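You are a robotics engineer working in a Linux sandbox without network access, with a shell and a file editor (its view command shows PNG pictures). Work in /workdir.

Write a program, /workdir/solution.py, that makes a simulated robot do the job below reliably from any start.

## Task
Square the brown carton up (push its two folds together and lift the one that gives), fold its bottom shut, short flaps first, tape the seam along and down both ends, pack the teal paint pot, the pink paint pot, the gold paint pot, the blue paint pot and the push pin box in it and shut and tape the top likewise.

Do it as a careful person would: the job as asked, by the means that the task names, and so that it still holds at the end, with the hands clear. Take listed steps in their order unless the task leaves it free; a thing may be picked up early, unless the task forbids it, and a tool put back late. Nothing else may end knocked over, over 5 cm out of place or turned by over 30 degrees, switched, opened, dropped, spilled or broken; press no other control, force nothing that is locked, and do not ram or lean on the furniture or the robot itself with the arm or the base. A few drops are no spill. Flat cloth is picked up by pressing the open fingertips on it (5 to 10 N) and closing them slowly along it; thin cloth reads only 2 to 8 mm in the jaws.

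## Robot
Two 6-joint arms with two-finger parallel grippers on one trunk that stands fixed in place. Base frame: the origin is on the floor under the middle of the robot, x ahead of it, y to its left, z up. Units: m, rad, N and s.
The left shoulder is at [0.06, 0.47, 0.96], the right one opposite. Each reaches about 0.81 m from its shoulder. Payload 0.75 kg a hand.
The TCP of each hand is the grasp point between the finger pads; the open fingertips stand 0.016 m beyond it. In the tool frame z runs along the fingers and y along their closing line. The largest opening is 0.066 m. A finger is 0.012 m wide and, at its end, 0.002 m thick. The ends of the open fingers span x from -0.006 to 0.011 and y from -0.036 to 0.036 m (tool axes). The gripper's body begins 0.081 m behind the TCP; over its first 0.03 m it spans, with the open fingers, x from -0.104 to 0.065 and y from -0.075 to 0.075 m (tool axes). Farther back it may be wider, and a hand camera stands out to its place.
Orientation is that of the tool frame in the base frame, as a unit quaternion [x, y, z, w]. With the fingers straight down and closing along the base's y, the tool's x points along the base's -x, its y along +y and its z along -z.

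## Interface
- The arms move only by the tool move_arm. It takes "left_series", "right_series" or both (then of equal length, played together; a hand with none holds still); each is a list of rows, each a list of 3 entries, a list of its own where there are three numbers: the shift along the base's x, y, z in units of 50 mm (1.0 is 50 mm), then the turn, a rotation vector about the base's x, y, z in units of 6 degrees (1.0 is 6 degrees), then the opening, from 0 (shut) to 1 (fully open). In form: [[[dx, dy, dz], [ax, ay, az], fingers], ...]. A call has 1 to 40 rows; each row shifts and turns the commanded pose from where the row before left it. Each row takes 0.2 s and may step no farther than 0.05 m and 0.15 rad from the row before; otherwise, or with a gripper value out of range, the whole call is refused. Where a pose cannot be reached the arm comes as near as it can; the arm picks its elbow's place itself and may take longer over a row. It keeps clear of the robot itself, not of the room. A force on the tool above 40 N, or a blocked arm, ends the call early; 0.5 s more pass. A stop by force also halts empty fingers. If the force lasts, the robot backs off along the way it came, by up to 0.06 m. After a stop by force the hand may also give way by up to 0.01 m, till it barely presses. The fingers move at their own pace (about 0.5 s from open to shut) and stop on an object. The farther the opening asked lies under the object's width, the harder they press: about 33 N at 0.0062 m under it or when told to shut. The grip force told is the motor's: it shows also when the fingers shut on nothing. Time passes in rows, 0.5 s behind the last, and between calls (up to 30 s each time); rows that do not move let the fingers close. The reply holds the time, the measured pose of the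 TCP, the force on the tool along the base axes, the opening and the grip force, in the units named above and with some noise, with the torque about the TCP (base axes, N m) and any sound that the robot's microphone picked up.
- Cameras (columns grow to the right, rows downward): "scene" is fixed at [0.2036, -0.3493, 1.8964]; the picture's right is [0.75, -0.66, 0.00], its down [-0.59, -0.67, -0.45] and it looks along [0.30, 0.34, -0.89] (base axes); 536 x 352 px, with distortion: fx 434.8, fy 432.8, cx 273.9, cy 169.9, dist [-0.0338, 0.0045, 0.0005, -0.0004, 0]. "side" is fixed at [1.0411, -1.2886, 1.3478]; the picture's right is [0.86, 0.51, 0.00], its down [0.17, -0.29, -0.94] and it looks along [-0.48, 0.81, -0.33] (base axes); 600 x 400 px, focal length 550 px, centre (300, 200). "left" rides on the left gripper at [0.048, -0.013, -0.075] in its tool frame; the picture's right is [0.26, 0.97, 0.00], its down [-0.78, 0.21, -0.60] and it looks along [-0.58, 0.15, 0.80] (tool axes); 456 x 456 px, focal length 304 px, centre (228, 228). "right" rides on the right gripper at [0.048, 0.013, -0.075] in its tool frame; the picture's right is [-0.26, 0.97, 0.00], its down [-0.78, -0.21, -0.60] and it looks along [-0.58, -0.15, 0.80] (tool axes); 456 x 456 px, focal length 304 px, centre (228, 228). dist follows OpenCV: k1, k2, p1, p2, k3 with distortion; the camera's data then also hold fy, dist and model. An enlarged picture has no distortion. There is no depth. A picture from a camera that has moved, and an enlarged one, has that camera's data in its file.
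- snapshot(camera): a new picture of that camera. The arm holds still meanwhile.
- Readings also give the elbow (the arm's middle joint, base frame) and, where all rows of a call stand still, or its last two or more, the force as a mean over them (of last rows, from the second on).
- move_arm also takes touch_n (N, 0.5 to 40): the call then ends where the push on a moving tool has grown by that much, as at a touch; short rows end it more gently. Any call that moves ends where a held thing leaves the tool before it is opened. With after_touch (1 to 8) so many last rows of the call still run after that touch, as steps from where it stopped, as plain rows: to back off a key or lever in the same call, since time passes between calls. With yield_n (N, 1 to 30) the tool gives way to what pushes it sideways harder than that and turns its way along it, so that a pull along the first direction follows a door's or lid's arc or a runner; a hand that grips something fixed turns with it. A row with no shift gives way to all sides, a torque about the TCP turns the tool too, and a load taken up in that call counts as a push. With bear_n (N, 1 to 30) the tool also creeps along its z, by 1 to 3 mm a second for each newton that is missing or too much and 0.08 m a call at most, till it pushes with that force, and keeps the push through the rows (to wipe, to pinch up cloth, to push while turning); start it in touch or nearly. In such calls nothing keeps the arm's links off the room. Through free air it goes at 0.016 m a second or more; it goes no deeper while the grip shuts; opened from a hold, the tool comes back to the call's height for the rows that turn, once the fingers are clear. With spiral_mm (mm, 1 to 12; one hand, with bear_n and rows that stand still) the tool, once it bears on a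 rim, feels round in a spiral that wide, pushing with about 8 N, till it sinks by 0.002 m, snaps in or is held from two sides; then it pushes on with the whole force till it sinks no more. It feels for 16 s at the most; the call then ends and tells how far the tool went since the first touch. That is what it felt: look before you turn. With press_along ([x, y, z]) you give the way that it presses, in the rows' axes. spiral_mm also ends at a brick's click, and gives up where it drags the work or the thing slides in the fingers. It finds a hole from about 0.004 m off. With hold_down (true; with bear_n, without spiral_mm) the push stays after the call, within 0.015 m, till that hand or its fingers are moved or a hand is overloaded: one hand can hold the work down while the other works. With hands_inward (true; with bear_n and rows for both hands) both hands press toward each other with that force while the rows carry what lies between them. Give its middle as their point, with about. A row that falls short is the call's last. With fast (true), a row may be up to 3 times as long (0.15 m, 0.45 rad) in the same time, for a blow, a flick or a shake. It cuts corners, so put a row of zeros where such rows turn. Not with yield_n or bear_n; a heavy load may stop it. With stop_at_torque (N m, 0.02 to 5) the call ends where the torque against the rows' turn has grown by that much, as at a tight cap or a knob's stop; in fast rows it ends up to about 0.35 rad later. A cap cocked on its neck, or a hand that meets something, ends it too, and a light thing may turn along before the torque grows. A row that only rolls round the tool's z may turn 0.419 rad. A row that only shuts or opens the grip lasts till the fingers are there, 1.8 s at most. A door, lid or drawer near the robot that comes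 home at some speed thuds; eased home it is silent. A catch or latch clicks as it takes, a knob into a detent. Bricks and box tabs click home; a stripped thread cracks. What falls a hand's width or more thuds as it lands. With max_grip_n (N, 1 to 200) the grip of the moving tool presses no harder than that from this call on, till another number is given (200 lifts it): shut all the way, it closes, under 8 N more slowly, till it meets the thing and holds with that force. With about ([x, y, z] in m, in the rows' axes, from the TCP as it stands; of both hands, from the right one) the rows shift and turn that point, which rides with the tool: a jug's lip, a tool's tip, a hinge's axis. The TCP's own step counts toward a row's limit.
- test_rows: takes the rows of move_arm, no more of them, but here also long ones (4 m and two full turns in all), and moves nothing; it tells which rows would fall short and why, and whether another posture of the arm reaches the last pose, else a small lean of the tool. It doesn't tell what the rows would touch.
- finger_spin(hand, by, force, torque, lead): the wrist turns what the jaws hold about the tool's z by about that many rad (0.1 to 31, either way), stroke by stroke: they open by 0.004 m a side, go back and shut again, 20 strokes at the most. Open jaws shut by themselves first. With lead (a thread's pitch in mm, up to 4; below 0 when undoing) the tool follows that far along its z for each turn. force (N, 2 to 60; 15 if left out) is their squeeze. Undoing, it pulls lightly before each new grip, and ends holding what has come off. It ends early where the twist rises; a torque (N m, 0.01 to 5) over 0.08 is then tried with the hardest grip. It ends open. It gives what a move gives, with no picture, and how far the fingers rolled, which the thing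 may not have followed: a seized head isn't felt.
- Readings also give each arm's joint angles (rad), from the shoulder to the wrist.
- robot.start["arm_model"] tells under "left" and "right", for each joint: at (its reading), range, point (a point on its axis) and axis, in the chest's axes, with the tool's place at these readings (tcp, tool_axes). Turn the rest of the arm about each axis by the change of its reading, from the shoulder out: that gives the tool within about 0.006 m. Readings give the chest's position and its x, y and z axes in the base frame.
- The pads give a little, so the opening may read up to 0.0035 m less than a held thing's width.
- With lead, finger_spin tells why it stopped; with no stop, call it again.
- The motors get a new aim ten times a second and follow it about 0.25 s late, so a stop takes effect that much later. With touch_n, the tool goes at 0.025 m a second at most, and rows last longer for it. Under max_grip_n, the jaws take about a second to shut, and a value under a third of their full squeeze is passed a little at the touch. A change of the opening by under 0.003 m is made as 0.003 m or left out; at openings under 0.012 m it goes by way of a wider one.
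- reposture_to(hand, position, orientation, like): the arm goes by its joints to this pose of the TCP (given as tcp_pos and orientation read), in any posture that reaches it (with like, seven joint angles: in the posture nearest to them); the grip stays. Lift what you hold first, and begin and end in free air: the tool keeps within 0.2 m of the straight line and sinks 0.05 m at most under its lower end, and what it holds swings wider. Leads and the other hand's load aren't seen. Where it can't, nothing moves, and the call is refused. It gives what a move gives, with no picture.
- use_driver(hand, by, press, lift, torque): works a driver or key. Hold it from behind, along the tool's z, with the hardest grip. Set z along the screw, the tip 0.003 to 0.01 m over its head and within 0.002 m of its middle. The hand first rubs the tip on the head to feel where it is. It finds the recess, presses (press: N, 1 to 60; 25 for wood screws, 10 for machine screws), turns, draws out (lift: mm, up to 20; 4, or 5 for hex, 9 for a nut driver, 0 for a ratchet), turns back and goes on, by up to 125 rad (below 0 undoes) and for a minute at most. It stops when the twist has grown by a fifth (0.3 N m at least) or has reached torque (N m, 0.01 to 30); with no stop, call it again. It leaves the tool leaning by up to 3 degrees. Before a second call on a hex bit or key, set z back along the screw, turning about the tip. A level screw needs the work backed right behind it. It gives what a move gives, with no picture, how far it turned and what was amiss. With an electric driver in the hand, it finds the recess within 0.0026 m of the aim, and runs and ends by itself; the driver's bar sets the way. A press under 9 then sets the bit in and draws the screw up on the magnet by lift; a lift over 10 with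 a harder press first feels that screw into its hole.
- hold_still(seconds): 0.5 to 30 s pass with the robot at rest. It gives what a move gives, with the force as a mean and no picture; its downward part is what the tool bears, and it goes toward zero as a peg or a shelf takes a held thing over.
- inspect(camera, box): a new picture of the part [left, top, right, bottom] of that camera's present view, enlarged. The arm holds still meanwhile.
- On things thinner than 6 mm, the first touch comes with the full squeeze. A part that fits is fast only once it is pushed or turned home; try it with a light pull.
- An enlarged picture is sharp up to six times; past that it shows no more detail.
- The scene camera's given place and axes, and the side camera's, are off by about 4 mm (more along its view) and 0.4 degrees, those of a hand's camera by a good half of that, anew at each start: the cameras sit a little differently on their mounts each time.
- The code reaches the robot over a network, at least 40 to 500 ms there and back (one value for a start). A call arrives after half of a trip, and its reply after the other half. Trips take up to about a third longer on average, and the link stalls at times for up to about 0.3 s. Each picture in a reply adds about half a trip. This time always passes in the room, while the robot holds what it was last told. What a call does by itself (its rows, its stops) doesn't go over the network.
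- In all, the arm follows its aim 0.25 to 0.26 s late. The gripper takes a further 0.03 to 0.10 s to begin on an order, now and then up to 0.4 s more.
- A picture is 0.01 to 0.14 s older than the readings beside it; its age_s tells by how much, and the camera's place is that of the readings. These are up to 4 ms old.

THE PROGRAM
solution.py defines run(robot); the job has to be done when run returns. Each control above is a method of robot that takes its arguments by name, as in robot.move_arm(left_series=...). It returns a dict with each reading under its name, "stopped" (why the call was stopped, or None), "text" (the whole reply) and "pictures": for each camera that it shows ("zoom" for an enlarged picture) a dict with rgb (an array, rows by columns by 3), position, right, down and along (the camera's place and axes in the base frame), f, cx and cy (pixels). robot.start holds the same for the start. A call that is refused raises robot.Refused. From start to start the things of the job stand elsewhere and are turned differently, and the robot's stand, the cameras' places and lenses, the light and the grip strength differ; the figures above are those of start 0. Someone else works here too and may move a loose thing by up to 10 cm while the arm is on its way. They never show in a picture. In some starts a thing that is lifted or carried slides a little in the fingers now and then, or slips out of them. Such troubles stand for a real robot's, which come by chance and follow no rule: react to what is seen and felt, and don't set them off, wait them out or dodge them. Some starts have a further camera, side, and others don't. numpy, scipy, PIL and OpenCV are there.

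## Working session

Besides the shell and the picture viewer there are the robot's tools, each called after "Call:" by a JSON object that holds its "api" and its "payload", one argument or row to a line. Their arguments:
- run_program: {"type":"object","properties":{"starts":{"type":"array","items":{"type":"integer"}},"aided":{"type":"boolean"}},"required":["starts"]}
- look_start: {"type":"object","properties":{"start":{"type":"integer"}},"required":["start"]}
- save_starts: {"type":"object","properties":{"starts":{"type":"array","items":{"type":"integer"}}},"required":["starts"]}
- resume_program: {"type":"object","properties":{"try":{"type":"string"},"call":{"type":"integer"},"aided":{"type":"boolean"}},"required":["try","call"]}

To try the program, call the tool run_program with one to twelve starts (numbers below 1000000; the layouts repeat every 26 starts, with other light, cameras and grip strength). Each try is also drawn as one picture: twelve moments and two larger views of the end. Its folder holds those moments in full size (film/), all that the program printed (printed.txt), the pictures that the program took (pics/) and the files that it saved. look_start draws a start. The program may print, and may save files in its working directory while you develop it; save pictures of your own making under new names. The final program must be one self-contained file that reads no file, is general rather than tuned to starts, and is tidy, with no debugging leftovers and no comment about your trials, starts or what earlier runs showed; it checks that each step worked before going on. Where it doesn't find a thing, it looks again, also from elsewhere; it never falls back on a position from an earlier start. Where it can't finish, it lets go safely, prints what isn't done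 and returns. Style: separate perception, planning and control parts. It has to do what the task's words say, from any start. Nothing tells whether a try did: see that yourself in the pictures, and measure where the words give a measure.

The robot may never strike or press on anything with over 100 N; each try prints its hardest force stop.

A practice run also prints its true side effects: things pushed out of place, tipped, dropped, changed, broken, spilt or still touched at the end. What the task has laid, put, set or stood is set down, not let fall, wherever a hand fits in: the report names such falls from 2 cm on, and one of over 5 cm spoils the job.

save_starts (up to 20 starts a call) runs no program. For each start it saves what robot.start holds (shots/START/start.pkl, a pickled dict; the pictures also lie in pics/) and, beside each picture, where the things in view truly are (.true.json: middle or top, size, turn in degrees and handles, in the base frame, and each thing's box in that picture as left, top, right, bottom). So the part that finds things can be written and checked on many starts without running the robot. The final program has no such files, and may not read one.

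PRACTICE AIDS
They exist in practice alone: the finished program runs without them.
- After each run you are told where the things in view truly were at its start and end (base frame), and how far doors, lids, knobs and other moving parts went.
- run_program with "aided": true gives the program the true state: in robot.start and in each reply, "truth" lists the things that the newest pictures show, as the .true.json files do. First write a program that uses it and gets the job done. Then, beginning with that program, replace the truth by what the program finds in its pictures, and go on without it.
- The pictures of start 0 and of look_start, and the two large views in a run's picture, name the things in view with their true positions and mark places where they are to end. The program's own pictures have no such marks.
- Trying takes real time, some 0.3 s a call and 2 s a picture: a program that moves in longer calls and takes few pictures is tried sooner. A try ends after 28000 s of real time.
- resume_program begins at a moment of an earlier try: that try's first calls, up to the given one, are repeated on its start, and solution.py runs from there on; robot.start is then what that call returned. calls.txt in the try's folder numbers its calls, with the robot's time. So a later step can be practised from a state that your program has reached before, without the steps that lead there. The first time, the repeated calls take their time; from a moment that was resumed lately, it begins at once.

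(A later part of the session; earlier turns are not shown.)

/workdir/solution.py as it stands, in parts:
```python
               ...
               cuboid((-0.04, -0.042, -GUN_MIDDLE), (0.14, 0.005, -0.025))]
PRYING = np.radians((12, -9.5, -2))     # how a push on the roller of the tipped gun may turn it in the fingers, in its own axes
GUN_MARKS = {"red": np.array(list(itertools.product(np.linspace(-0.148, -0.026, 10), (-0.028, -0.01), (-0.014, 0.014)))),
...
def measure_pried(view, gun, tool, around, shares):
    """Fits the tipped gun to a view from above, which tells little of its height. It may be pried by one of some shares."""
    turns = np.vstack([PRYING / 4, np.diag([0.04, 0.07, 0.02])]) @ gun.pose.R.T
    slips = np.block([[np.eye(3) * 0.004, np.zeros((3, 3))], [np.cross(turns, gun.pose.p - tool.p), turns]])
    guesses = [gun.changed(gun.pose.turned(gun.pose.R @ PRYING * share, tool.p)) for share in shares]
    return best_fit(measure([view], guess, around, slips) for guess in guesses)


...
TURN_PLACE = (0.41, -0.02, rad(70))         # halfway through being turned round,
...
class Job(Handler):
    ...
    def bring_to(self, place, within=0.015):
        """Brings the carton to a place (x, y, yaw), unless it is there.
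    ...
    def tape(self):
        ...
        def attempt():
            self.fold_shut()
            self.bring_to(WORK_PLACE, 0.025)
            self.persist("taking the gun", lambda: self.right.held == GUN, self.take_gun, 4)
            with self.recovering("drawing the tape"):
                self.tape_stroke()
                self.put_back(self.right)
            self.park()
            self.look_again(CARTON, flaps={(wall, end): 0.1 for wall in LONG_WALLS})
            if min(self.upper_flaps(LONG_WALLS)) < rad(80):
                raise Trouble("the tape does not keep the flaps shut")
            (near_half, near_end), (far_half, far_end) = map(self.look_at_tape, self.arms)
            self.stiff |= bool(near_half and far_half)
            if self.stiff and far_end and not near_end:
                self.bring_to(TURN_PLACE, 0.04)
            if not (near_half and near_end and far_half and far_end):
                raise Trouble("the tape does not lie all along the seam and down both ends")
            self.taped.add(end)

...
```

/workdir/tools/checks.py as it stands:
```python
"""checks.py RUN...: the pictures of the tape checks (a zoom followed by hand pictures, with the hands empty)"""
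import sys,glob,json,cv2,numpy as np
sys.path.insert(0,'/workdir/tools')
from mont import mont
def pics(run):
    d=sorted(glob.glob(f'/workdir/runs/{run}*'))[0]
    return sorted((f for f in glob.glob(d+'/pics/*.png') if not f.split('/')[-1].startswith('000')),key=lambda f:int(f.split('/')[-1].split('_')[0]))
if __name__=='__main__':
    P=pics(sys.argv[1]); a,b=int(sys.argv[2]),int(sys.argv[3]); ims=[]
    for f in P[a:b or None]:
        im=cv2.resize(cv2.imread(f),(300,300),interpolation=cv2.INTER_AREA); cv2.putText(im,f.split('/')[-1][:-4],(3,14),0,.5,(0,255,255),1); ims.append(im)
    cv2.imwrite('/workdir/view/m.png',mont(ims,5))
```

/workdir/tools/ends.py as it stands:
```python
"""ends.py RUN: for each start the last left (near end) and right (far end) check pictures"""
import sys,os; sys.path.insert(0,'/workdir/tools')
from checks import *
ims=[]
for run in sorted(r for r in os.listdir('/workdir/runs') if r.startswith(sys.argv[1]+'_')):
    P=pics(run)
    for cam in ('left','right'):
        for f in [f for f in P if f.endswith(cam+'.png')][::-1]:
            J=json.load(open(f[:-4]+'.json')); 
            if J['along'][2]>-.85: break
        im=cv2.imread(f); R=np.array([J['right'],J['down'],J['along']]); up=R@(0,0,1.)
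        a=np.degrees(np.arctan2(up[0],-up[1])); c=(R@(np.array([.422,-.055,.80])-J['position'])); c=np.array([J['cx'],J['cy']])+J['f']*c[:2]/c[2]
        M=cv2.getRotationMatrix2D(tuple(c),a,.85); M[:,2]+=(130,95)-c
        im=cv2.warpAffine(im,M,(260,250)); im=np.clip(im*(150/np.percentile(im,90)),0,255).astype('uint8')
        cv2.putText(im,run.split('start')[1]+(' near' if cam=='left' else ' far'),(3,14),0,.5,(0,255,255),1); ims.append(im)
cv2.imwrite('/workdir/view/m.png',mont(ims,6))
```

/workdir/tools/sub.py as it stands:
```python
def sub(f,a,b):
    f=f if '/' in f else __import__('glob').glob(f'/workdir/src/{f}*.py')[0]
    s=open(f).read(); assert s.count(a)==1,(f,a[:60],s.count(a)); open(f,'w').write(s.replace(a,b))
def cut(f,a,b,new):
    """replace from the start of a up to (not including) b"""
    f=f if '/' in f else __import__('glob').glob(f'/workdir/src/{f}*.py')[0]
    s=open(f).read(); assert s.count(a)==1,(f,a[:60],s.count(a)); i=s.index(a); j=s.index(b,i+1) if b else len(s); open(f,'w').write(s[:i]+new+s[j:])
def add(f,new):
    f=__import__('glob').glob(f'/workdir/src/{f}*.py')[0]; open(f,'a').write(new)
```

```bash
cd /workdir && PYTHONPATH=$PYTHONPATH:tools python3 - <<'EOF'
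from sub import *
sub('j','''            self.stiff |= bool(near_half and far_half)
            if self.stiff and far_end and not near_end:
                self.bring_to(TURN_PLACE, 0.04)
            if not (near_half and near_end and far_half and far_end):
''','''            whole_seam = bool(near_half and far_half)
            self.stiff |= whole_seam
            if whole_seam and far_end and not near_end:
                self.bring_to(TURN_PLACE, 0.04)
            if not (whole_seam and near_end and far_end):
''')
sub('d','"""Fits the tipped gun to a view from above, which tells little of its height. It may be pried by one of some shares."""',
        '"""Fits the held gun to a view from above, which tells little of its height. It may be pried by one of some shares."""')
sub('f','# how a push on the roller of the tipped gun','# how a push on the roller of the tipped gun') if False else None
EOF
cat src/*.py > solution.py && python3 tools/unused.py; python3 -m py_compile solution.py; grep -nE "truth|open\(|pickle|imwrite|savez" solution.py; diff old/clean_170.py solution.py; cp solution.py old/clean_172.py
```

```text
never read: ['_', 'run']
lines 2717 >120: 95 >140: 0 max 135
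757c757
<     """Fits the tipped gun to a view from above, which tells little of its height. It may be pried by one of some shares."""
---
>     """Fits the held gun to a view from above, which tells little of its height. It may be pried by one of some shares."""
2490,2491c2490,2491
<     def watch_gun(self, place, shares=(0,)):
<         """Keeps up with the gun at a place of the seam. From the near edge on, the scene camera sees it better than the hand's."""
---
>     def sight_gun(self, hold, shares):
>         """Measures the gun from above, beginning at a hold from which it may be pried by one of some shares."""
2493,2498d2492
<         if arm.width > PRIED_GRIP:
<             raise Trouble("the gun is being levered out of the fingers")
<         if place < Seam.FLAT:
<             self.track_gun()
<             self.gun_hanging = arm.hold
<             return
2500c2494
<         gun = Thing(GUN, arm.pose @ self.gun_hanging)
---
>         gun = Thing(GUN, arm.pose @ hold)
2504a2499,2510
>     def watch_gun(self, place, shares=(0,)):
>         """Keeps up with the gun at a place of the seam. At the edges, the scene camera sees it better than the hand's."""
>         arm = self.right
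>         if arm.width > PRIED_GRIP:
>             raise Trouble("the gun is being levered out of the fingers")
>         if place >= Seam.FLAT:
>             return self.sight_gun(self.gun_hanging, shares)
>         self.track_gun()
>         if -Seam.WALL <= place < Seam.LANDING:
>             self.sight_gun(arm.hold, (0, -0.3, 0.3))
>         self.gun_hanging = arm.hold
> 
2672,2673c2678,2680
<             self.stiff |= bool(near_half and far_half)
<             if self.stiff and far_end and not near_end:
---
>             whole_seam = bool(near_half and far_half)
>             self.stiff |= whole_seam
>             if whole_seam and far_end and not near_end:
2675c2682
<             if not (near_half and near_end and far_half and far_end):
---
>             if not (whole_seam and near_end and far_end):
```

Call:
{"api": "run_program", "payload": {
  "starts": [218,219,234,235,236,237,238,239,241,243,246,248]
}}

```text
start 218: the program ran to its end; ended at 2162 s after 1063 calls; force stops 0; side effects: none; picture: runs/172_start218/film.png
truly, at the start (base frame, m): brown carton middle [0.408, 0.011, 0.742], turned -97.0 degrees; teal paint pot middle [0.546, 0.214, 0.76], turned -110.0 degrees; brown carton inside top [0.367, 0.016, 0.818], turned -97.0 degrees; pink paint pot middle [0.649, 0.245, 0.76], turned -65.0 degrees; gold paint pot middle [0.518, -0.315, 0.76], turned -121.0 degrees; blue paint pot middle [0.67, -0.34, 0.76], turned -121.0 degrees; push pin box middle [0.367, 0.255, 0.757], turned -108.0 degrees; brown carton back bottom flap middle [0.304, -0.127, 0.751], turned to 0.0 degrees (shut 90.0, open 0.0); brown carton back wall middle [0.389, -0.138, 0.751], turned to 178.0 degrees (shut 90.0, open 0.0); brown carton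 right bottom flap middle [0.304, -0.158, 0.744], turned to -0.0 degrees (shut 90.0, open 0.0); brown carton right wall middle [0.386, -0.168, 0.744], turned to 2.0 degrees (shut 90.0, open 0.0); brown carton back top flap middle [0.475, -0.149, 0.751], turned to 0.0 degrees (shut 90.0, open 0.0); brown carton front bottom flap middle [0.323, 0.022, 0.742], turned to 0.0 degrees (shut 90.0, open 0.0); brown carton right top flap middle [0.467, -0.178, 0.744], turned to -0.0 degrees (shut 90.0, open 0.0); brown carton left bottom flap middle [0.33, 0.051, 0.748], turned to 0.0 degrees (shut 90.0, open 0.0); brown carton left wall middle [0.412, 0.041, 0.748], turned to 2.0 degrees (shut 90.0, open 0.0)
truly, at the end (base frame, m): brown carton middle [0.391, -0.121, 0.79], turned 149.0 degrees; teal paint pot middle [0.341, -0.05, 0.767], turned 7.0 degrees; brown carton inside top [0.43, -0.055, 0.748], turned 149.0 degrees; pink paint pot middle [0.478, -0.125, 0.767], turned 173.0 degrees; gold paint pot middle [0.517, -0.059, 0.767], turned -143.0 degrees; blue paint pot middle [0.378, 0.018, 0.767], turned -37.0 degrees; push pin box middle [0.424, -0.061, 0.764], turned -162.0 degrees; red tape gun middle [0.468, -0.46, 0.769], turned 17.0 degrees
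truly, parts that move: brown carton back bottom flap turns from 90 (shut) to 0 (open) degrees: 0 at the start, -12.3 to 90.3 on the way, 90 at the end; brown carton back wall turns from 90 (shut) to 0 (open) degrees: 178 at the start, 46.9 to 178 on the way, 91.3 at the end; brown carton right bottom flap turns from 90 (shut) to 0 (open) degrees: -0 at the start, -0 to 136.6 on the way, 89.7 at the end; brown carton right wall turns from 90 (shut) to 0 (open) degrees: 2 at the start, 2 to 133.1 on the way, 88.7 at the end; brown carton back top flap turns from 90 (shut) to 0 (open) degrees: 0 at the start, -42.1 to 90.3 on the way, 90.3 at the end; brown carton front bottom flap turns from 90 (shut) to 0 (open) degrees: 0 at the start, -3.6 to 90.3 on the way, 90 at the end; brown carton right top flap turns from 90 (shut) to 0 (open) degrees: -0 at the start, -0 to 126.6 on the way, 90 at the end; brown carton left bottom flap turns from 90 (shut) to 0 (open) degrees: 0 at the start, -0.5 to 136.7 on the way, 89.7 at the end
calibrated: 97% of 987 edge points agree
done: finding the things
done: squaring the carton up
done: folding the bottom shut
done: taping the bottom
done: turning the carton over
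done: packing
done: folding the top shut
done: taping the top
done: tidying up

start 219: the program ran to its end; ended at 1948 s after 1037 calls; force stops 0; side effects: none; picture: runs/172_start219/film.png
truly, at the start (base frame, m): brown carton middle [0.475, 0.103, 0.742], turned -114.0 degrees; teal paint pot middle [0.639, 0.226, 0.76], turned -95.0 degrees; brown carton inside top [0.437, 0.12, 0.818], turned -114.0 degrees; pink paint pot middle [0.696, 0.321, 0.76], turned -73.0 degrees; gold paint pot middle [0.643, -0.222, 0.76], turned -96.0 degrees; blue paint pot middle [0.589, -0.3, 0.76], turned -108.0 degrees; push pin box middle [0.5, 0.282, 0.757], turned -117.0 degrees; brown carton right bottom flap middle [0.327, -0.028, 0.744], turned to -0.0 degrees (shut 90.0, open 0.0); brown carton back bottom flap middle [0.336, 0.001, 0.751], turned to 0.0 degrees (shut 90.0, open 0.0); brown carton back wall middle [0.415, -0.034, 0.751], turned to 178.0 degrees (shut 90.0, open 0.0); brown carton left bottom flap middle [0.412, 0.164, 0.748], turned to 0.0 degrees (shut 90.0, open 0.0); brown carton front bottom flap middle [0.396, 0.138, 0.742], turned to 0.0 degrees (shut 90.0, open 0.0); brown carton back top flap middle [0.494, -0.069, 0.751], turned to 0.0 degrees (shut 90.0, open 0.0); brown carton left wall middle [0.487, 0.131, 0.748], turned to 2.0 degrees (shut 90.0, open 0.0); brown carton left top flap middle [0.563, 0.098, 0.748], turned to 0.0 degrees (shut 90.0, open 0.0); brown carton front top flap middle [0.554, 0.068, 0.742], turned to 0.0 degrees (shut 90.0, open 0.0)
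truly, at the end (base frame, m): brown carton middle [0.389, -0.128, 0.79], turned 152.0 degrees; teal paint pot middle [0.336, -0.057, 0.767], turned 42.0 degrees; brown carton inside top [0.425, -0.06, 0.748], turned 152.0 degrees; pink paint pot middle [0.474, -0.132, 0.767], turned -147.0 degrees; gold paint pot middle [0.505, -0.069, 0.767], turned -164.0 degrees; blue paint pot middle [0.368, 0.01, 0.767], turned 21.0 degrees; push pin box middle [0.418, -0.068, 0.764], turned -173.0 degrees; red tape gun middle [0.48, -0.435, 0.769], turned 17.0 degrees
truly, parts that move: brown carton right bottom flap turns from 90 (shut) to 0 (open) degrees: -0 at the start, -0 to 137 on the way, 89.7 at the end; brown carton back bottom flap turns from 90 (shut) to 0 (open) degrees: 0 at the start, -9.4 to 90.3 on the way, 90 at the end; brown carton back wall turns from 90 (shut) to 0 (open) degrees: 178 at the start, 45 to 178 on the way, 92 at the end; brown carton left bottom flap turns from 90 (shut) to 0 (open) degrees: 0 at the start, 0 to 137.1 on the way, 89.7 at the end; brown carton front bottom flap turns from 90 (shut) to 0 (open) degrees: 0 at the start, -4.3 to 90.3 on the way, 90 at the end; brown carton back top flap turns from 90 (shut) to 0 (open) degrees: 0 at the start, -39.9 to 90.3 on the way, 90.3 at the end; brown carton left wall turns from 90 (shut) to 0 (open) degrees: 2 at the start, 2 to 135 on the way, 88 at the end; brown carton left top flap turns from 90 (shut) to 0 (open) degrees: 0 at the start, -1.3 to 124.3 on the way, 90 at the end
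calibrated: 97% of 1057 edge points agree
done: finding the things
done: squaring the carton up
done: folding the bottom shut
done: taping the bottom
done: turning the carton over
done: packing
done: folding the top shut
done: taping the top
done: tidying up

start 234: the program ran to its end; ended at 2034 s after 1308 calls; force stops 0; side effects: none; picture: runs/172_start234/film.png
truly, at the start (base frame, m): brown carton middle [0.417, 0.004, 0.742], turned -87.0 degrees; teal paint pot middle [0.517, 0.235, 0.76], turned -48.0 degrees; brown carton inside top [0.375, 0.002, 0.818], turned -87.0 degrees; pink paint pot middle [0.573, 0.396, 0.76], turned -60.0 degrees; gold paint pot middle [0.695, -0.201, 0.76], turned -109.0 degrees; blue paint pot middle [0.707, -0.291, 0.76], turned -93.0 degrees; push pin box middle [0.477, 0.344, 0.757], turned -54.0 degrees; brown carton left bottom flap middle [0.334, 0.03, 0.748], turned to 0.0 degrees (shut 90.0, open 0.0); brown carton left wall middle [0.416, 0.034, 0.748], turned to 2.0 degrees (shut 90.0, open 0.0); brown carton front bottom flap middle [0.331, 0.0, 0.742], turned to 0.0 degrees (shut 90.0, open 0.0); brown carton left top flap middle [0.498, 0.038, 0.748], turned to 0.0 degrees (shut 90.0, open 0.0); red tape gun middle [0.432, -0.408, 0.769], turned 11.0 degrees; brown carton front top flap middle [0.504, 0.009, 0.742], turned to 0.0 degrees (shut 90.0, open 0.0); brown carton back bottom flap middle [0.339, -0.15, 0.751], turned to 0.0 degrees (shut 90.0, open 0.0); brown carton back wall middle [0.425, -0.145, 0.751], turned to 178.0 degrees (shut 90.0, open 0.0)
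truly, at the end (base frame, m): brown carton middle [0.469, 0.007, 0.79], turned -32.0 degrees; teal paint pot middle [0.345, -0.044, 0.767], turned 52.0 degrees; brown carton inside top [0.428, -0.058, 0.748], turned -32.0 degrees; pink paint pot middle [0.477, -0.128, 0.767], turned -173.0 degrees; gold paint pot middle [0.514, -0.07, 0.767], turned -97.0 degrees; blue paint pot middle [0.375, 0.007, 0.767], turned -23.0 degrees; push pin box middle [0.422, -0.064, 0.764], turned 16.0 degrees; red tape gun middle [0.435, -0.409, 0.769], turned 26.0 degrees
truly, parts that move: brown carton left bottom flap turns from 90 (shut) to 0 (open) degrees: 0 at the start, 0 to 137.5 on the way, 89.7 at the end; brown carton left wall turns from 90 (shut) to 0 (open) degrees: 2 at the start, 2 to 135 on the way, 89.2 at the end; brown carton front bottom flap turns from 90 (shut) to 0 (open) degrees: 0 at the start, -4.4 to 90.3 on the way, 90.1 at the end; brown carton left top flap turns from 90 (shut) to 0 (open) degrees: 0 at the start, -1.3 to 129.9 on the way, 90 at the end; brown carton front top flap turns from 90 (shut) to 0 (open) degrees: 0 at the start, -46.9 to 90.3 on the way, 90.3 at the end; brown carton back bottom flap turns from 90 (shut) to 0 (open) degrees: 0 at the start, -12.2 to 90.3 on the way, 90 at the end; brown carton back wall turns from 90 (shut) to 0 (open) degrees: 178 at the start, 45 to 178 on the way, 90.8 at the end; brown carton back top flap turns from 90 (shut) to 0 (open) degrees: 0 at the start, -48.6 to 90.3 on the way, 90.1 at the end
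calibrated: 98% of 993 edge points agree
done: finding the things
done: squaring the carton up
done: folding the bottom shut
trouble with taping the seam: the tape does not lie all along the seam and down both ends
done: taping the bottom
done: turning the carton over
done: packing
done: folding the top shut
done: taping the top
done: tidying up

start 235: the program ran to its end; ended at 1764 s after 1017 calls; force stops 0; side effects: none; picture: runs/172_start235/film.png
truly, at the start (base frame, m): brown carton middle [0.448, 0.084, 0.742], turned -84.0 degrees; teal paint pot middle [0.639, 0.237, 0.76], turned -64.0 degrees; brown carton inside top [0.406, 0.079, 0.818], turned -84.0 degrees; pink paint pot middle [0.718, 0.363, 0.76], turned -105.0 degrees; gold paint pot middle [0.565, -0.28, 0.76], turned -73.0 degrees; blue paint pot middle [0.672, -0.277, 0.76], turned -100.0 degrees; push pin box middle [0.477, 0.373, 0.757], turned -91.0 degrees; brown carton back bottom flap middle [0.378, -0.074, 0.751], turned to 0.0 degrees (shut 90.0, open 0.0); brown carton back wall middle [0.464, -0.065, 0.751], turned to 178.0 degrees (shut 90.0, open 0.0); brown carton front bottom flap middle [0.362, 0.075, 0.742], turned to 0.0 degrees (shut 90.0, open 0.0); brown carton left bottom flap middle [0.363, 0.105, 0.748], turned to 0.0 degrees (shut 90.0, open 0.0); brown carton left wall middle [0.445, 0.114, 0.748], turned to 2.0 degrees (shut 90.0, open 0.0); brown carton left top flap middle [0.527, 0.122, 0.748], turned to 0.0 degrees (shut 90.0, open 0.0); brown carton back top flap middle [0.55, -0.057, 0.751], turned to 0.0 degrees (shut 90.0, open 0.0); brown carton front top flap middle [0.534, 0.092, 0.742], turned to 0.0 degrees (shut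 90.0, open 0.0)
truly, at the end (base frame, m): brown carton middle [0.378, -0.125, 0.79], turned 147.0 degrees; teal paint pot middle [0.334, -0.045, 0.767], turned 86.0 degrees; brown carton inside top [0.42, -0.061, 0.748], turned 147.0 degrees; pink paint pot middle [0.467, -0.132, 0.767], turned 176.0 degrees; gold paint pot middle [0.503, -0.071, 0.767], turned -40.0 degrees; blue paint pot middle [0.37, 0.014, 0.767], turned -33.0 degrees; push pin box middle [0.411, -0.067, 0.764], turned -165.0 degrees
truly, parts that move: brown carton back bottom flap turns from 90 (shut) to 0 (open) degrees: 0 at the start, -8.5 to 90.3 on the way, 90 at the end; brown carton back wall turns from 90 (shut) to 0 (open) degrees: 178 at the start, 45 to 178 on the way, 91.4 at the end; brown carton front bottom flap turns from 90 (shut) to 0 (open) degrees: 0 at the start, -2.6 to 90.3 on the way, 90 at the end; brown carton left bottom flap turns from 90 (shut) to 0 (open) degrees: 0 at the start, -0.3 to 137 on the way, 89.7 at the end; brown carton left wall turns from 90 (shut) to 0 (open) degrees: 2 at the start, 2 to 135 on the way, 88.6 at the end; brown carton left top flap turns from 90 (shut) to 0 (open) degrees: 0 at the start, -1.3 to 126.2 on the way, 89.9 at the end; brown carton back top flap turns from 90 (shut) to 0 (open) degrees: 0 at the start, -41.2 to 90.3 on the way, 90.2 at the end; brown carton front top flap turns from 90 (shut) to 0 (open) degrees: 0 at the start, -44.4 to 90.3 on the way, 90.2 at the end
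calibrated: 97% of 998 edge points agree
done: finding the things
done: squaring the carton up
done: folding the bottom shut
done: taping the bottom
done: turning the carton over
done: packing
done: folding the top shut
done: taping the top
done: tidying up

start 236: the program ran to its end; ended at 1749 s after 1050 calls; force stops 0; side effects: none; picture: runs/172_start236/film.png
truly, at the start (base frame, m): brown carton middle [0.451, 0.098, 0.742], turned -80.0 degrees; teal paint pot middle [0.703, 0.213, 0.76], turned -116.0 degrees; brown carton inside top [0.409, 0.091, 0.818], turned -80.0 degrees; pink paint pot middle [0.598, 0.367, 0.76], turned -60.0 degrees; gold paint pot middle [0.68, -0.13, 0.76], turned -95.0 degrees; blue paint pot middle [0.653, -0.288, 0.76], turned -70.0 degrees; push pin box middle [0.525, 0.275, 0.757], turned -87.0 degrees; brown carton back bottom flap middle [0.392, -0.065, 0.751], turned to 0.0 degrees (shut 90.0, open 0.0); brown carton right bottom flap middle [0.401, -0.094, 0.744], turned to -0.0 degrees (shut 90.0, open 0.0); brown carton back wall middle [0.477, -0.05, 0.751], turned to 178.0 degrees (shut 90.0, open 0.0); brown carton right wall middle [0.482, -0.079, 0.744], turned to 2.0 degrees (shut 90.0, open 0.0); brown carton left wall middle [0.445, 0.128, 0.748], turned to 2.0 degrees (shut 90.0, open 0.0); brown carton left bottom flap middle [0.364, 0.113, 0.748], turned to 0.0 degrees (shut 90.0, open 0.0); brown carton front bottom flap middle [0.366, 0.083, 0.742], turned to 0.0 degrees (shut 90.0, open 0.0); brown carton left top flap middle [0.526, 0.142, 0.748], turned to 0.0 degrees (shut 90.0, open 0.0); brown carton back top flap middle [0.562, -0.034, 0.751], turned to 0.0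 degrees (shut 90.0, open 0.0)
truly, at the end (base frame, m): brown carton middle [0.4, -0.12, 0.79], turned 154.0 degrees; teal paint pot middle [0.344, -0.051, 0.767], turned 58.0 degrees; brown carton inside top [0.433, -0.051, 0.748], turned 154.0 degrees; pink paint pot middle [0.487, -0.116, 0.767], turned 178.0 degrees; gold paint pot middle [0.517, -0.054, 0.767], turned -87.0 degrees; blue paint pot middle [0.375, 0.016, 0.767], turned 47.0 degrees; push pin box middle [0.429, -0.059, 0.764], turned 23.0 degrees; red tape gun middle [0.564, -0.418, 0.769], turned -13.0 degrees
truly, parts that move: brown carton back bottom flap turns from 90 (shut) to 0 (open) degrees: 0 at the start, -5.3 to 90.3 on the way, 90 at the end; brown carton right bottom flap turns from 90 (shut) to 0 (open) degrees: -0 at the start, -0.3 to 138.2 on the way, 89.7 at the end; brown carton back wall turns from 90 (shut) to 0 (open) degrees: 178 at the start, 45.9 to 178 on the way, 91.7 at the end; brown carton right wall turns from 90 (shut) to 0 (open) degrees: 2 at the start, 2 to 134.1 on the way, 88.3 at the end; brown carton left wall turns from 90 (shut) to 0 (open) degrees: 2 at the start, 2 to 134.1 on the way, 88.3 at the end; brown carton left bottom flap turns from 90 (shut) to 0 (open) degrees: 0 at the start, 0 to 138.3 on the way, 89.7 at the end; brown carton front bottom flap turns from 90 (shut) to 0 (open) degrees: 0 at the start, -3.3 to 90.3 on the way, 90 at the end; brown carton left top flap turns from 90 (shut) to 0 (open) degrees: 0 at the start, -1.3 to 128.9 on the way, 90 at the end
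calibrated: 97% of 984 edge points agree
done: finding the things
trouble with setting the push pin box aside: the push pin box is not in the left hand
done: squaring the carton up
done: folding the bottom shut
done: taping the bottom
done: turning the carton over
done: packing
done: folding the top shut
done: taping the top
done: tidying up

start 237: the program ran to its end; ended at 1787 s after 1015 calls; force stops 0; side effects: none; picture: runs/172_start237/film.png
truly, at the start (base frame, m): brown carton middle [0.438, 0.123, 0.742], turned -117.0 degrees; teal paint pot middle [0.613, 0.225, 0.76], turned -90.0 degrees; brown carton inside top [0.401, 0.143, 0.818], turned -117.0 degrees; pink paint pot middle [0.617, 0.343, 0.76], turned -94.0 degrees; gold paint pot middle [0.48, -0.281, 0.76], turned -126.0 degrees; blue paint pot middle [0.655, -0.269, 0.76], turned -120.0 degrees; push pin box middle [0.441, 0.373, 0.757], turned -86.0 degrees; brown carton back wall middle [0.369, -0.01, 0.751], turned to 178.0 degrees (shut 90.0, open 0.0); brown carton back bottom flap middle [0.293, 0.03, 0.751], turned to 0.0 degrees (shut 90.0, open 0.0); brown carton right bottom flap middle [0.282, 0.001, 0.744], turned to -0.0 degrees (shut 90.0, open 0.0); brown carton back top flap middle [0.446, -0.049, 0.751], turned to 0.0 degrees (shut 90.0, open 0.0); brown carton left bottom flap middle [0.378, 0.188, 0.748], turned to 0.0 degrees (shut 90.0, open 0.0); brown carton left wall middle [0.452, 0.15, 0.748], turned to 2.0 degrees (shut 90.0, open 0.0); brown carton front bottom flap middle [0.361, 0.163, 0.742], turned to 0.0 degrees (shut 90.0, open 0.0); brown carton front top flap middle [0.515, 0.084, 0.742], turned to 0.0 degrees (shut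 90.0, open 0.0); brown carton left top flap middle [0.525, 0.112, 0.748], turned to 0.0 degrees (shut 90.0, open 0.0)
truly, at the end (base frame, m): brown carton middle [0.387, -0.122, 0.79], turned 151.0 degrees; teal paint pot middle [0.338, -0.046, 0.767], turned -15.0 degrees; brown carton inside top [0.425, -0.055, 0.748], turned 151.0 degrees; pink paint pot middle [0.478, -0.121, 0.767], turned 159.0 degrees; gold paint pot middle [0.37, 0.014, 0.767], turned -109.0 degrees; blue paint pot middle [0.51, -0.058, 0.767], turned -98.0 degrees; push pin box middle [0.417, -0.062, 0.764], turned -161.0 degrees; red tape gun middle [0.506, -0.424, 0.769], turned -11.0 degrees
truly, parts that move: brown carton back wall turns from 90 (shut) to 0 (open) degrees: 178 at the start, 45 to 178 on the way, 90.9 at the end; brown carton back bottom flap turns from 90 (shut) to 0 (open) degrees: 0 at the start, -8.6 to 90.3 on the way, 90 at the end; brown carton right bottom flap turns from 90 (shut) to 0 (open) degrees: -0 at the start, -0.4 to 134.7 on the way, 89.7 at the end; brown carton back top flap turns from 90 (shut) to 0 (open) degrees: 0 at the start, -45.8 to 90.3 on the way, 90.3 at the end; brown carton left bottom flap turns from 90 (shut) to 0 (open) degrees: 0 at the start, -0.2 to 137.6 on the way, 89.7 at the end; brown carton left wall turns from 90 (shut) to 0 (open) degrees: 2 at the start, 2 to 135 on the way, 89.1 at the end; brown carton front bottom flap turns from 90 (shut) to 0 (open) degrees: 0 at the start, -3.2 to 90.3 on the way, 90 at the end; brown carton front top flap turns from 90 (shut) to 0 (open) degrees: 0 at the start, -47.1 to 90.3 on the way, 90.2 at the end
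calibrated: 97% of 989 edge points agree
done: finding the things
trouble with setting the gold paint pot aside: the gold paint pot has been moved
done: squaring the carton up
done: folding the bottom shut
done: taping the bottom
done: turning the carton over
done: packing
done: folding the top shut
done: taping the top
done: tidying up

start 238: the program ran to its end; ended at 1828 s after 1015 calls; force stops 0; side effects: none; picture: runs/172_start238/film.png
truly, at the start (base frame, m): brown carton middle [0.463, 0.093, 0.742], turned -93.0 degrees; teal paint pot middle [0.59, 0.215, 0.76], turned -79.0 degrees; brown carton inside top [0.421, 0.095, 0.818], turned -93.0 degrees; pink paint pot middle [0.61, 0.323, 0.76], turned -102.0 degrees; gold paint pot middle [0.499, -0.311, 0.76], turned -84.0 degrees; blue paint pot middle [0.743, -0.343, 0.76], turned -105.0 degrees; push pin box middle [0.463, 0.291, 0.757], turned -90.0 degrees; brown carton left wall middle [0.464, 0.123, 0.748], turned to 2.0 degrees (shut 90.0, open 0.0); brown carton right bottom flap middle [0.372, -0.083, 0.744], turned to -0.0 degrees (shut 90.0, open 0.0); brown carton left bottom flap middle [0.382, 0.127, 0.748], turned to 0.0 degrees (shut 90.0, open 0.0); brown carton back bottom flap middle [0.369, -0.053, 0.751], turned to 0.0 degrees (shut 90.0, open 0.0); brown carton front bottom flap middle [0.377, 0.097, 0.742], turned to 0.0 degrees (shut 90.0, open 0.0); brown carton left top flap middle [0.547, 0.119, 0.748], turned to 0.0 degrees (shut 90.0, open 0.0); brown carton right wall middle [0.454, -0.087, 0.744], turned to 2.0 degrees (shut 90.0, open 0.0); brown carton back wall middle [0.455, -0.057, 0.751], turned to 178.0 degrees (shut 90.0,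 open 0.0); brown carton front top flap middle [0.549, 0.088, 0.742], turned to 0.0 degrees (shut 90.0, open 0.0)
truly, at the end (base frame, m): brown carton middle [0.395, -0.125, 0.79], turned 152.0 degrees; teal paint pot middle [0.346, -0.055, 0.767], turned 96.0 degrees; brown carton inside top [0.43, -0.057, 0.748], turned 152.0 degrees; pink paint pot middle [0.479, -0.127, 0.767], turned 153.0 degrees; gold paint pot middle [0.5, -0.074, 0.767], turned -120.0 degrees; blue paint pot middle [0.368, -0.005, 0.767], turned -25.0 degrees; push pin box middle [0.417, -0.08, 0.764], turned 30.0 degrees; red tape gun middle [0.503, -0.471, 0.769], turned 14.0 degrees
truly, parts that move: brown carton left wall turns from 90 (shut) to 0 (open) degrees: 2 at the start, 2 to 133.8 on the way, 88.3 at the end; brown carton right bottom flap turns from 90 (shut) to 0 (open) degrees: -0 at the start, -0.7 to 136.6 on the way, 89.7 at the end; brown carton left bottom flap turns from 90 (shut) to 0 (open) degrees: 0 at the start, 0 to 136.7 on the way, 89.7 at the end; brown carton back bottom flap turns from 90 (shut) to 0 (open) degrees: 0 at the start, -6.2 to 90.3 on the way, 90 at the end; brown carton front bottom flap turns from 90 (shut) to 0 (open) degrees: 0 at the start, -3.8 to 90.3 on the way, 90 at the end; brown carton left top flap turns from 90 (shut) to 0 (open) degrees: 0 at the start, -1.3 to 126 on the way, 90 at the end; brown carton right wall turns from 90 (shut) to 0 (open) degrees: 2 at the start, 2 to 133.8 on the way, 88.3 at the end; brown carton back wall turns from 90 (shut) to 0 (open) degrees: 178 at the start, 46.2 to 178 on the way, 91.7 at the end
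calibrated: 96% of 1016 edge points agree
done: finding the things
done: squaring the carton up
done: folding the bottom shut
done: taping the bottom
done: turning the carton over
done: packing
done: folding the top shut
done: taping the top
done: tidying up

start 239: the program ran to its end; ended at 1764 s after 988 calls; force stops 0; side effects: none; picture: runs/172_start239/film.png
truly, at the start (base frame, m): teal paint pot middle [0.555, 0.215, 0.76], turned -73.0 degrees; brown carton inside top [0.434, 0.021, 0.818], turned -105.0 degrees; pink paint pot middle [0.674, 0.346, 0.76], turned -45.0 degrees; gold paint pot middle [0.657, -0.217, 0.76], turned -73.0 degrees; blue paint pot middle [0.7, -0.296, 0.76], turned -94.0 degrees; push pin box middle [0.381, 0.287, 0.757], turned -58.0 degrees; paint cup middle [0.05, 0.96, 0.783], turned 65.0 degrees
truly, at the end (base frame, m): brown carton middle [0.389, -0.12, 0.79], turned 151.0 degrees; teal paint pot middle [0.477, -0.123, 0.767], turned 118.0 degrees; brown carton inside top [0.426, -0.053, 0.748], turned 151.0 degrees; pink paint pot middle [0.337, -0.048, 0.767], turned 164.0 degrees; gold paint pot middle [0.511, -0.059, 0.767], turned -68.0 degrees; blue paint pot middle [0.371, 0.016, 0.767], turned -16.0 degrees; push pin box middle [0.416, -0.062, 0.764], turned 19.0 degrees; red tape gun middle [0.551, -0.42, 0.769], turned 19.0 degrees
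truly, parts that move: brown carton left wall turns from 90 (shut) to 0 (open) degrees: 2 at the start, 2 to 133.2 on the way, 88.7 at the end; brown carton left top flap turns from 90 (shut) to 0 (open) degrees: 0 at the start, -1.3 to 123.9 on the way, 90 at the end; brown carton left bottom flap turns from 90 (shut) to 0 (open) degrees: 0 at the start, -1.1 to 136.8 on the way, 89.7 at the end; brown carton front top flap turns from 90 (shut) to 0 (open) degrees: 0 at the start, -40.9 to 90.3 on the way, 90.2 at the end; brown carton front bottom flap turns from 90 (shut) to 0 (open) degrees: 0 at the start, -3.8 to 90.3 on the way, 90 at the end; brown carton back wall turns from 90 (shut) to 0 (open) degrees: 178 at the start, 46.8 to 178 on the way, 91.3 at the end; brown carton back top flap turns from 90 (shut) to 0 (open) degrees: 0 at the start, -49 to 90.3 on the way, 90.3 at the end; brown carton back bottom flap turns from 90 (shut) to 0 (open) degrees: 0 at the start, -5.4 to 90.3 on the way, 90 at the end
calibrated: 94% of 1034 edge points agree
done: finding the things
done: squaring the carton up
done: folding the bottom shut
done: taping the bottom
done: turning the carton over
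done: packing
done: folding the top shut
done: taping the top
done: tidying up

start 241: the program ran to its end; ended at 1864 s after 1094 calls; force stops 0; side effects: none; picture: runs/172_start241/film.png
truly, at the start (base frame, m): brown carton middle [0.363, 0.058, 0.742], turned -65.0 degrees; teal paint pot middle [0.653, 0.152, 0.76], turned -71.0 degrees; brown carton inside top [0.325, 0.04, 0.818], turned -65.0 degrees; pink paint pot middle [0.523, 0.237, 0.76], turned -78.0 degrees; gold paint pot middle [0.421, -0.302, 0.76], turned -77.0 degrees; blue paint pot middle [0.449, -0.403, 0.76], turned -111.0 degrees; push pin box middle [0.353, 0.25, 0.757], turned -105.0 degrees; brown carton back bottom flap middle [0.349, -0.114, 0.751], turned to 0.0 degrees (shut 90.0, open 0.0); brown carton back wall middle [0.427, -0.078, 0.751], turned to 178.0 degrees (shut 90.0, open 0.0); brown carton front bottom flap middle [0.285, 0.021, 0.742], turned to 0.0 degrees (shut 90.0, open 0.0); brown carton left bottom flap middle [0.275, 0.05, 0.748], turned to 0.0 degrees (shut 90.0, open 0.0); brown carton back top flap middle [0.505, -0.041, 0.751], turned to 0.0 degrees (shut 90.0, open 0.0); brown carton left wall middle [0.35, 0.085, 0.748], turned to 2.0 degrees (shut 90.0, open 0.0); brown carton front top flap middle [0.441, 0.095, 0.742], turned to 0.0 degrees (shut 90.0, open 0.0); brown carton left top flap middle [0.425, 0.12, 0.748], turned to 0.0 degrees (shut 90.0, open 0.0); carton leaflet middle [0.733, -0.174, 0.873], turned -89.0 degrees
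truly, at the end (base frame, m): brown carton middle [0.392, -0.116, 0.79], turned 151.0 degrees; teal paint pot middle [0.34, -0.052, 0.767], turned 85.0 degrees; brown carton inside top [0.429, -0.048, 0.748], turned 151.0 degrees; pink paint pot middle [0.474, -0.127, 0.767], turned -180.0 degrees; gold paint pot middle [0.504, -0.054, 0.767], turned -136.0 degrees; blue paint pot middle [0.375, 0.014, 0.767], turned 74.0 degrees; push pin box middle [0.419, -0.06, 0.764], turned 5.0 degrees; red tape gun middle [0.439, -0.514, 0.769], turned 5.0 degrees
truly, parts that move: brown carton back bottom flap turns from 90 (shut) to 0 (open) degrees: 0 at the start, -10 to 90.3 on the way, 90 at the end; brown carton back wall turns from 90 (shut) to 0 (open) degrees: 178 at the start, 46.1 to 178 on the way, 91.7 at the end; brown carton front bottom flap turns from 90 (shut) to 0 (open) degrees: 0 at the start, -3.8 to 90.3 on the way, 90 at the end; brown carton left bottom flap turns from 90 (shut) to 0 (open) degrees: 0 at the start, -0.7 to 137.2 on the way, 89.7 at the end; brown carton back top flap turns from 90 (shut) to 0 (open) degrees: 0 at the start, -41.1 to 90.3 on the way, 90.2 at the end; brown carton left wall turns from 90 (shut) to 0 (open) degrees: 2 at the start, 2 to 133.9 on the way, 88.3 at the end; brown carton front top flap turns from 90 (shut) to 0 (open) degrees: 0 at the start, -51.7 to 90.3 on the way, 90.2 at the end; brown carton left top flap turns from 90 (shut) to 0 (open) degrees: 0 at the start, -1.3 to 123.3 on the way, 89.9 at the end
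calibrated: 98% of 948 edge points agree
done: finding the things
done: squaring the carton up
done: folding the bottom shut
done: taping the bottom
done: turning the carton over
done: packing
done: folding the top shut
done: taping the top
done: tidying up

start 243: the program ran to its end; ended at 2172 s after 1054 calls; force stops 0; side effects: none; picture: runs/172_start243/film.png
truly, at the start (base frame, m): brown carton middle [0.424, -0.008, 0.742], turned -77.0 degrees; teal paint pot middle [0.545, 0.219, 0.76], turned -93.0 degrees; brown carton inside top [0.383, -0.017, 0.818], turned -77.0 degrees; pink paint pot middle [0.543, 0.321, 0.76], turned -101.0 degrees; gold paint pot middle [0.512, -0.285, 0.76], turned -104.0 degrees; blue paint pot middle [0.664, -0.3, 0.76], turned -113.0 degrees; push pin box middle [0.404, 0.224, 0.757], turned -107.0 degrees; brown carton back bottom flap middle [0.373, -0.173, 0.751], turned to 0.0 degrees (shut 90.0, open 0.0); brown carton right bottom flap middle [0.383, -0.202, 0.744], turned to -0.0 degrees (shut 90.0, open 0.0); brown carton front bottom flap middle [0.34, -0.027, 0.742], turned to 0.0 degrees (shut 90.0, open 0.0); brown carton back wall middle [0.457, -0.154, 0.751], turned to 178.0 degrees (shut 90.0, open 0.0); brown carton left bottom flap middle [0.337, 0.003, 0.748], turned to 0.0 degrees (shut 90.0, open 0.0); brown carton right wall middle [0.464, -0.184, 0.744], turned to 2.0 degrees (shut 90.0, open 0.0); brown carton left wall middle [0.418, 0.021, 0.748], turned to 2.0 degrees (shut 90.0, open 0.0); brown carton back top flap middle [0.541, -0.135, 0.751], turned to 0.0 degrees (shut 90.0, open 0.0); brown carton left top flap middle [0.498, 0.039, 0.748], turned to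 0.0 degrees (shut 90.0, open 0.0)
truly, at the end (base frame, m): brown carton middle [0.389, -0.123, 0.79], turned 150.0 degrees; teal paint pot middle [0.341, -0.045, 0.767], turned 14.0 degrees; brown carton inside top [0.428, -0.056, 0.748], turned 150.0 degrees; pink paint pot middle [0.477, -0.127, 0.767], turned 147.0 degrees; gold paint pot middle [0.51, -0.065, 0.767], turned 1.0 degrees; blue paint pot middle [0.373, 0.015, 0.767], turned -72.0 degrees; push pin box middle [0.437, -0.032, 0.764], turned 115.0 degrees; red tape gun middle [0.477, -0.459, 0.769], turned 16.0 degrees
truly, parts that move: brown carton back bottom flap turns from 90 (shut) to 0 (open) degrees: 0 at the start, -12 to 90.3 on the way, 90 at the end; brown carton right bottom flap turns from 90 (shut) to 0 (open) degrees: -0 at the start, -0.8 to 137 on the way, 89.7 at the end; brown carton front bottom flap turns from 90 (shut) to 0 (open) degrees: 0 at the start, -3 to 90.3 on the way, 90 at the end; brown carton back wall turns from 90 (shut) to 0 (open) degrees: 178 at the start, 45.2 to 178 on the way, 91.7 at the end; brown carton left bottom flap turns from 90 (shut) to 0 (open) degrees: 0 at the start, -1.1 to 137.3 on the way, 89.7 at the end; brown carton right wall turns from 90 (shut) to 0 (open) degrees: 2 at the start, 2 to 134.8 on the way, 88.3 at the end; brown carton left wall turns from 90 (shut) to 0 (open) degrees: 2 at the start, 2 to 134.8 on the way, 88.3 at the end; brown carton back top flap turns from 90 (shut) to 0 (open) degrees: 0 at the start, -38.8 to 90.3 on the way, 90.3 at the end
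calibrated: 97% of 1079 edge points agree
done: finding the things
done: squaring the carton up
done: folding the bottom shut
done: taping the bottom
done: turning the carton over
done: packing
done: folding the top shut
done: taping the top
done: tidying up

start 246: the program ran to its end; ended at 1717 s after 1069 calls; force stops 0; side effects: none; picture: runs/172_start246/film.png
truly, at the start (base frame, m): brown carton middle [0.426, 0.007, 0.742], turned -86.0 degrees; teal paint pot middle [0.507, 0.253, 0.76], turned -64.0 degrees; brown carton inside top [0.384, 0.003, 0.818], turned -86.0 degrees; pink paint pot middle [0.592, 0.364, 0.76], turned -87.0 degrees; gold paint pot middle [0.694, -0.236, 0.76], turned -105.0 degrees; blue paint pot middle [0.654, -0.324, 0.76], turned -105.0 degrees; push pin box middle [0.383, 0.262, 0.757], turned -58.0 degrees; brown carton left bottom flap middle [0.341, 0.03, 0.748], turned to 0.0 degrees (shut 90.0, open 0.0); brown carton left wall middle [0.424, 0.037, 0.748], turned to 2.0 degrees (shut 90.0, open 0.0); brown carton left top flap middle [0.506, 0.043, 0.748], turned to 0.0 degrees (shut 90.0, open 0.0); brown carton front bottom flap middle [0.34, 0.0, 0.742], turned to 0.0 degrees (shut 90.0, open 0.0); brown carton front top flap middle [0.512, 0.013, 0.742], turned to 0.0 degrees (shut 90.0, open 0.0); red tape gun middle [0.438, -0.404, 0.769], turned 7.0 degrees
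truly, at the end (base frame, m): brown carton middle [0.383, -0.127, 0.79], turned 149.0 degrees; teal paint pot middle [0.331, -0.061, 0.767], turned 24.0 degrees; brown carton inside top [0.423, -0.061, 0.748], turned 149.0 degrees; pink paint pot middle [0.467, -0.14, 0.767], turned 153.0 degrees; gold paint pot middle [0.371, 0.007, 0.767], turned -47.0 degrees; blue paint pot middle [0.508, -0.069, 0.767], turned -77.0 degrees; push pin box middle [0.415, -0.079, 0.764], turned 18.0 degrees; red tape gun middle [0.442, -0.406, 0.769], turned 23.0 degrees
truly, parts that move: brown carton left bottom flap turns from 90 (shut) to 0 (open) degrees: 0 at the start, 0 to 139.1 on the way, 89.7 at the end; brown carton left wall turns from 90 (shut) to 0 (open) degrees: 2 at the start, 2 to 134.5 on the way, 89.3 at the end; brown carton left top flap turns from 90 (shut) to 0 (open) degrees: 0 at the start, -1.3 to 127 on the way, 90 at the end; brown carton front bottom flap turns from 90 (shut) to 0 (open) degrees: 0 at the start, -3.3 to 90.3 on the way, 90 at the end; brown carton front top flap turns from 90 (shut) to 0 (open) degrees: 0 at the start, -43.2 to 90.3 on the way, 90.2 at the end; brown carton back bottom flap turns from 90 (shut) to 0 (open) degrees: 0 at the start, -5.7 to 90.3 on the way, 90 at the end; brown carton right bottom flap turns from 90 (shut) to 0 (open) degrees: -0 at the start, -0 to 136.1 on the way, 89.7 at the end; brown carton back wall turns from 90 (shut) to 0 (open) degrees: 178 at the start, 45.5 to 178 on the way, 90.7 at the end
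calibrated: 99% of 1012 edge points agree
done: finding the things
done: squaring the carton up
done: folding the bottom shut
done: taping the bottom
done: turning the carton over
trouble with packing the push pin box: the push pin box is not in the left hand
done: packing
done: folding the top shut
done: taping the top
done: tidying up

start 248: the program ran to its end; ended at 1959 s after 990 calls; force stops 0; side effects: none; picture: runs/172_start248/film.png
truly, at the start (base frame, m): brown carton middle [0.43, 0.025, 0.742], turned -90.0 degrees; teal paint pot middle [0.59, 0.215, 0.76], turned -79.0 degrees; brown carton inside top [0.388, 0.025, 0.818], turned -90.0 degrees; pink paint pot middle [0.57, 0.3, 0.76], turned -76.0 degrees; gold paint pot middle [0.605, -0.285, 0.76], turned -99.0 degrees; blue paint pot middle [0.62, -0.37, 0.76], turned -103.0 degrees; push pin box middle [0.45, 0.28, 0.757], turned -87.0 degrees; brown carton back bottom flap middle [0.344, -0.125, 0.751], turned to 0.0 degrees (shut 90.0, open 0.0); brown carton back wall middle [0.43, -0.125, 0.751], turned to 178.0 degrees (shut 90.0, open 0.0); brown carton front bottom flap middle [0.344, 0.025, 0.742], turned to 0.0 degrees (shut 90.0, open 0.0); brown carton left bottom flap middle [0.348, 0.055, 0.748], turned to 0.0 degrees (shut 90.0, open 0.0); brown carton back top flap middle [0.516, -0.125, 0.751], turned to 0.0 degrees (shut 90.0, open 0.0); brown carton left wall middle [0.43, 0.055, 0.748], turned to 2.0 degrees (shut 90.0, open 0.0); brown carton front top flap middle [0.516, 0.025, 0.742], turned to 0.0 degrees (shut 90.0, open 0.0); brown carton left top flap middle [0.512, 0.055, 0.748], turned to 0.0 degrees (shut 90.0, open 0.0); red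 tape gun middle [0.442, -0.421, 0.769], turned 10.0 degrees
truly, at the end (base frame, m): brown carton middle [0.388, -0.121, 0.79], turned 149.0 degrees; teal paint pot middle [0.343, -0.041, 0.767], turned 54.0 degrees; brown carton inside top [0.427, -0.055, 0.748], turned 149.0 degrees; pink paint pot middle [0.477, -0.124, 0.767], turned 172.0 degrees; gold paint pot middle [0.512, -0.064, 0.767], turned -143.0 degrees; blue paint pot middle [0.376, 0.018, 0.767], turned 27.0 degrees; push pin box middle [0.419, -0.062, 0.764], turned 17.0 degrees; red tape gun middle [0.448, -0.429, 0.769], turned 19.0 degrees
truly, parts that move: brown carton back bottom flap turns from 90 (shut) to 0 (open) degrees: 0 at the start, -8.6 to 90.3 on the way, 90 at the end; brown carton back wall turns from 90 (shut) to 0 (open) degrees: 178 at the start, 45.8 to 178 on the way, 91 at the end; brown carton front bottom flap turns from 90 (shut) to 0 (open) degrees: 0 at the start, -3.9 to 90.3 on the way, 90 at the end; brown carton left bottom flap turns from 90 (shut) to 0 (open) degrees: 0 at the start, -0.3 to 139 on the way, 89.7 at the end; brown carton back top flap turns from 90 (shut) to 0 (open) degrees: 0 at the start, -49.6 to 90.3 on the way, 90.3 at the end; brown carton left wall turns from 90 (shut) to 0 (open) degrees: 2 at the start, 2 to 134.2 on the way, 89 at the end; brown carton front top flap turns from 90 (shut) to 0 (open) degrees: 0 at the start, -42.4 to 90.3 on the way, 90.1 at the end; brown carton left top flap turns from 90 (shut) to 0 (open) degrees: 0 at the start, -1.3 to 123.2 on the way, 90 at the end
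calibrated: 97% of 1019 edge points agree
done: finding the things
done: squaring the carton up
done: folding the bottom shut
done: taping the bottom
done: turning the carton over
done: packing
done: folding the top shut
done: taping the top
done: tidying up
```

```bash
cd /workdir && python3 tools/ends.py 172 && cp view/m.png view/ends172.png && python3 tools/tapechecks.py 172_start234 2>/dev/null
```

```text
5
```

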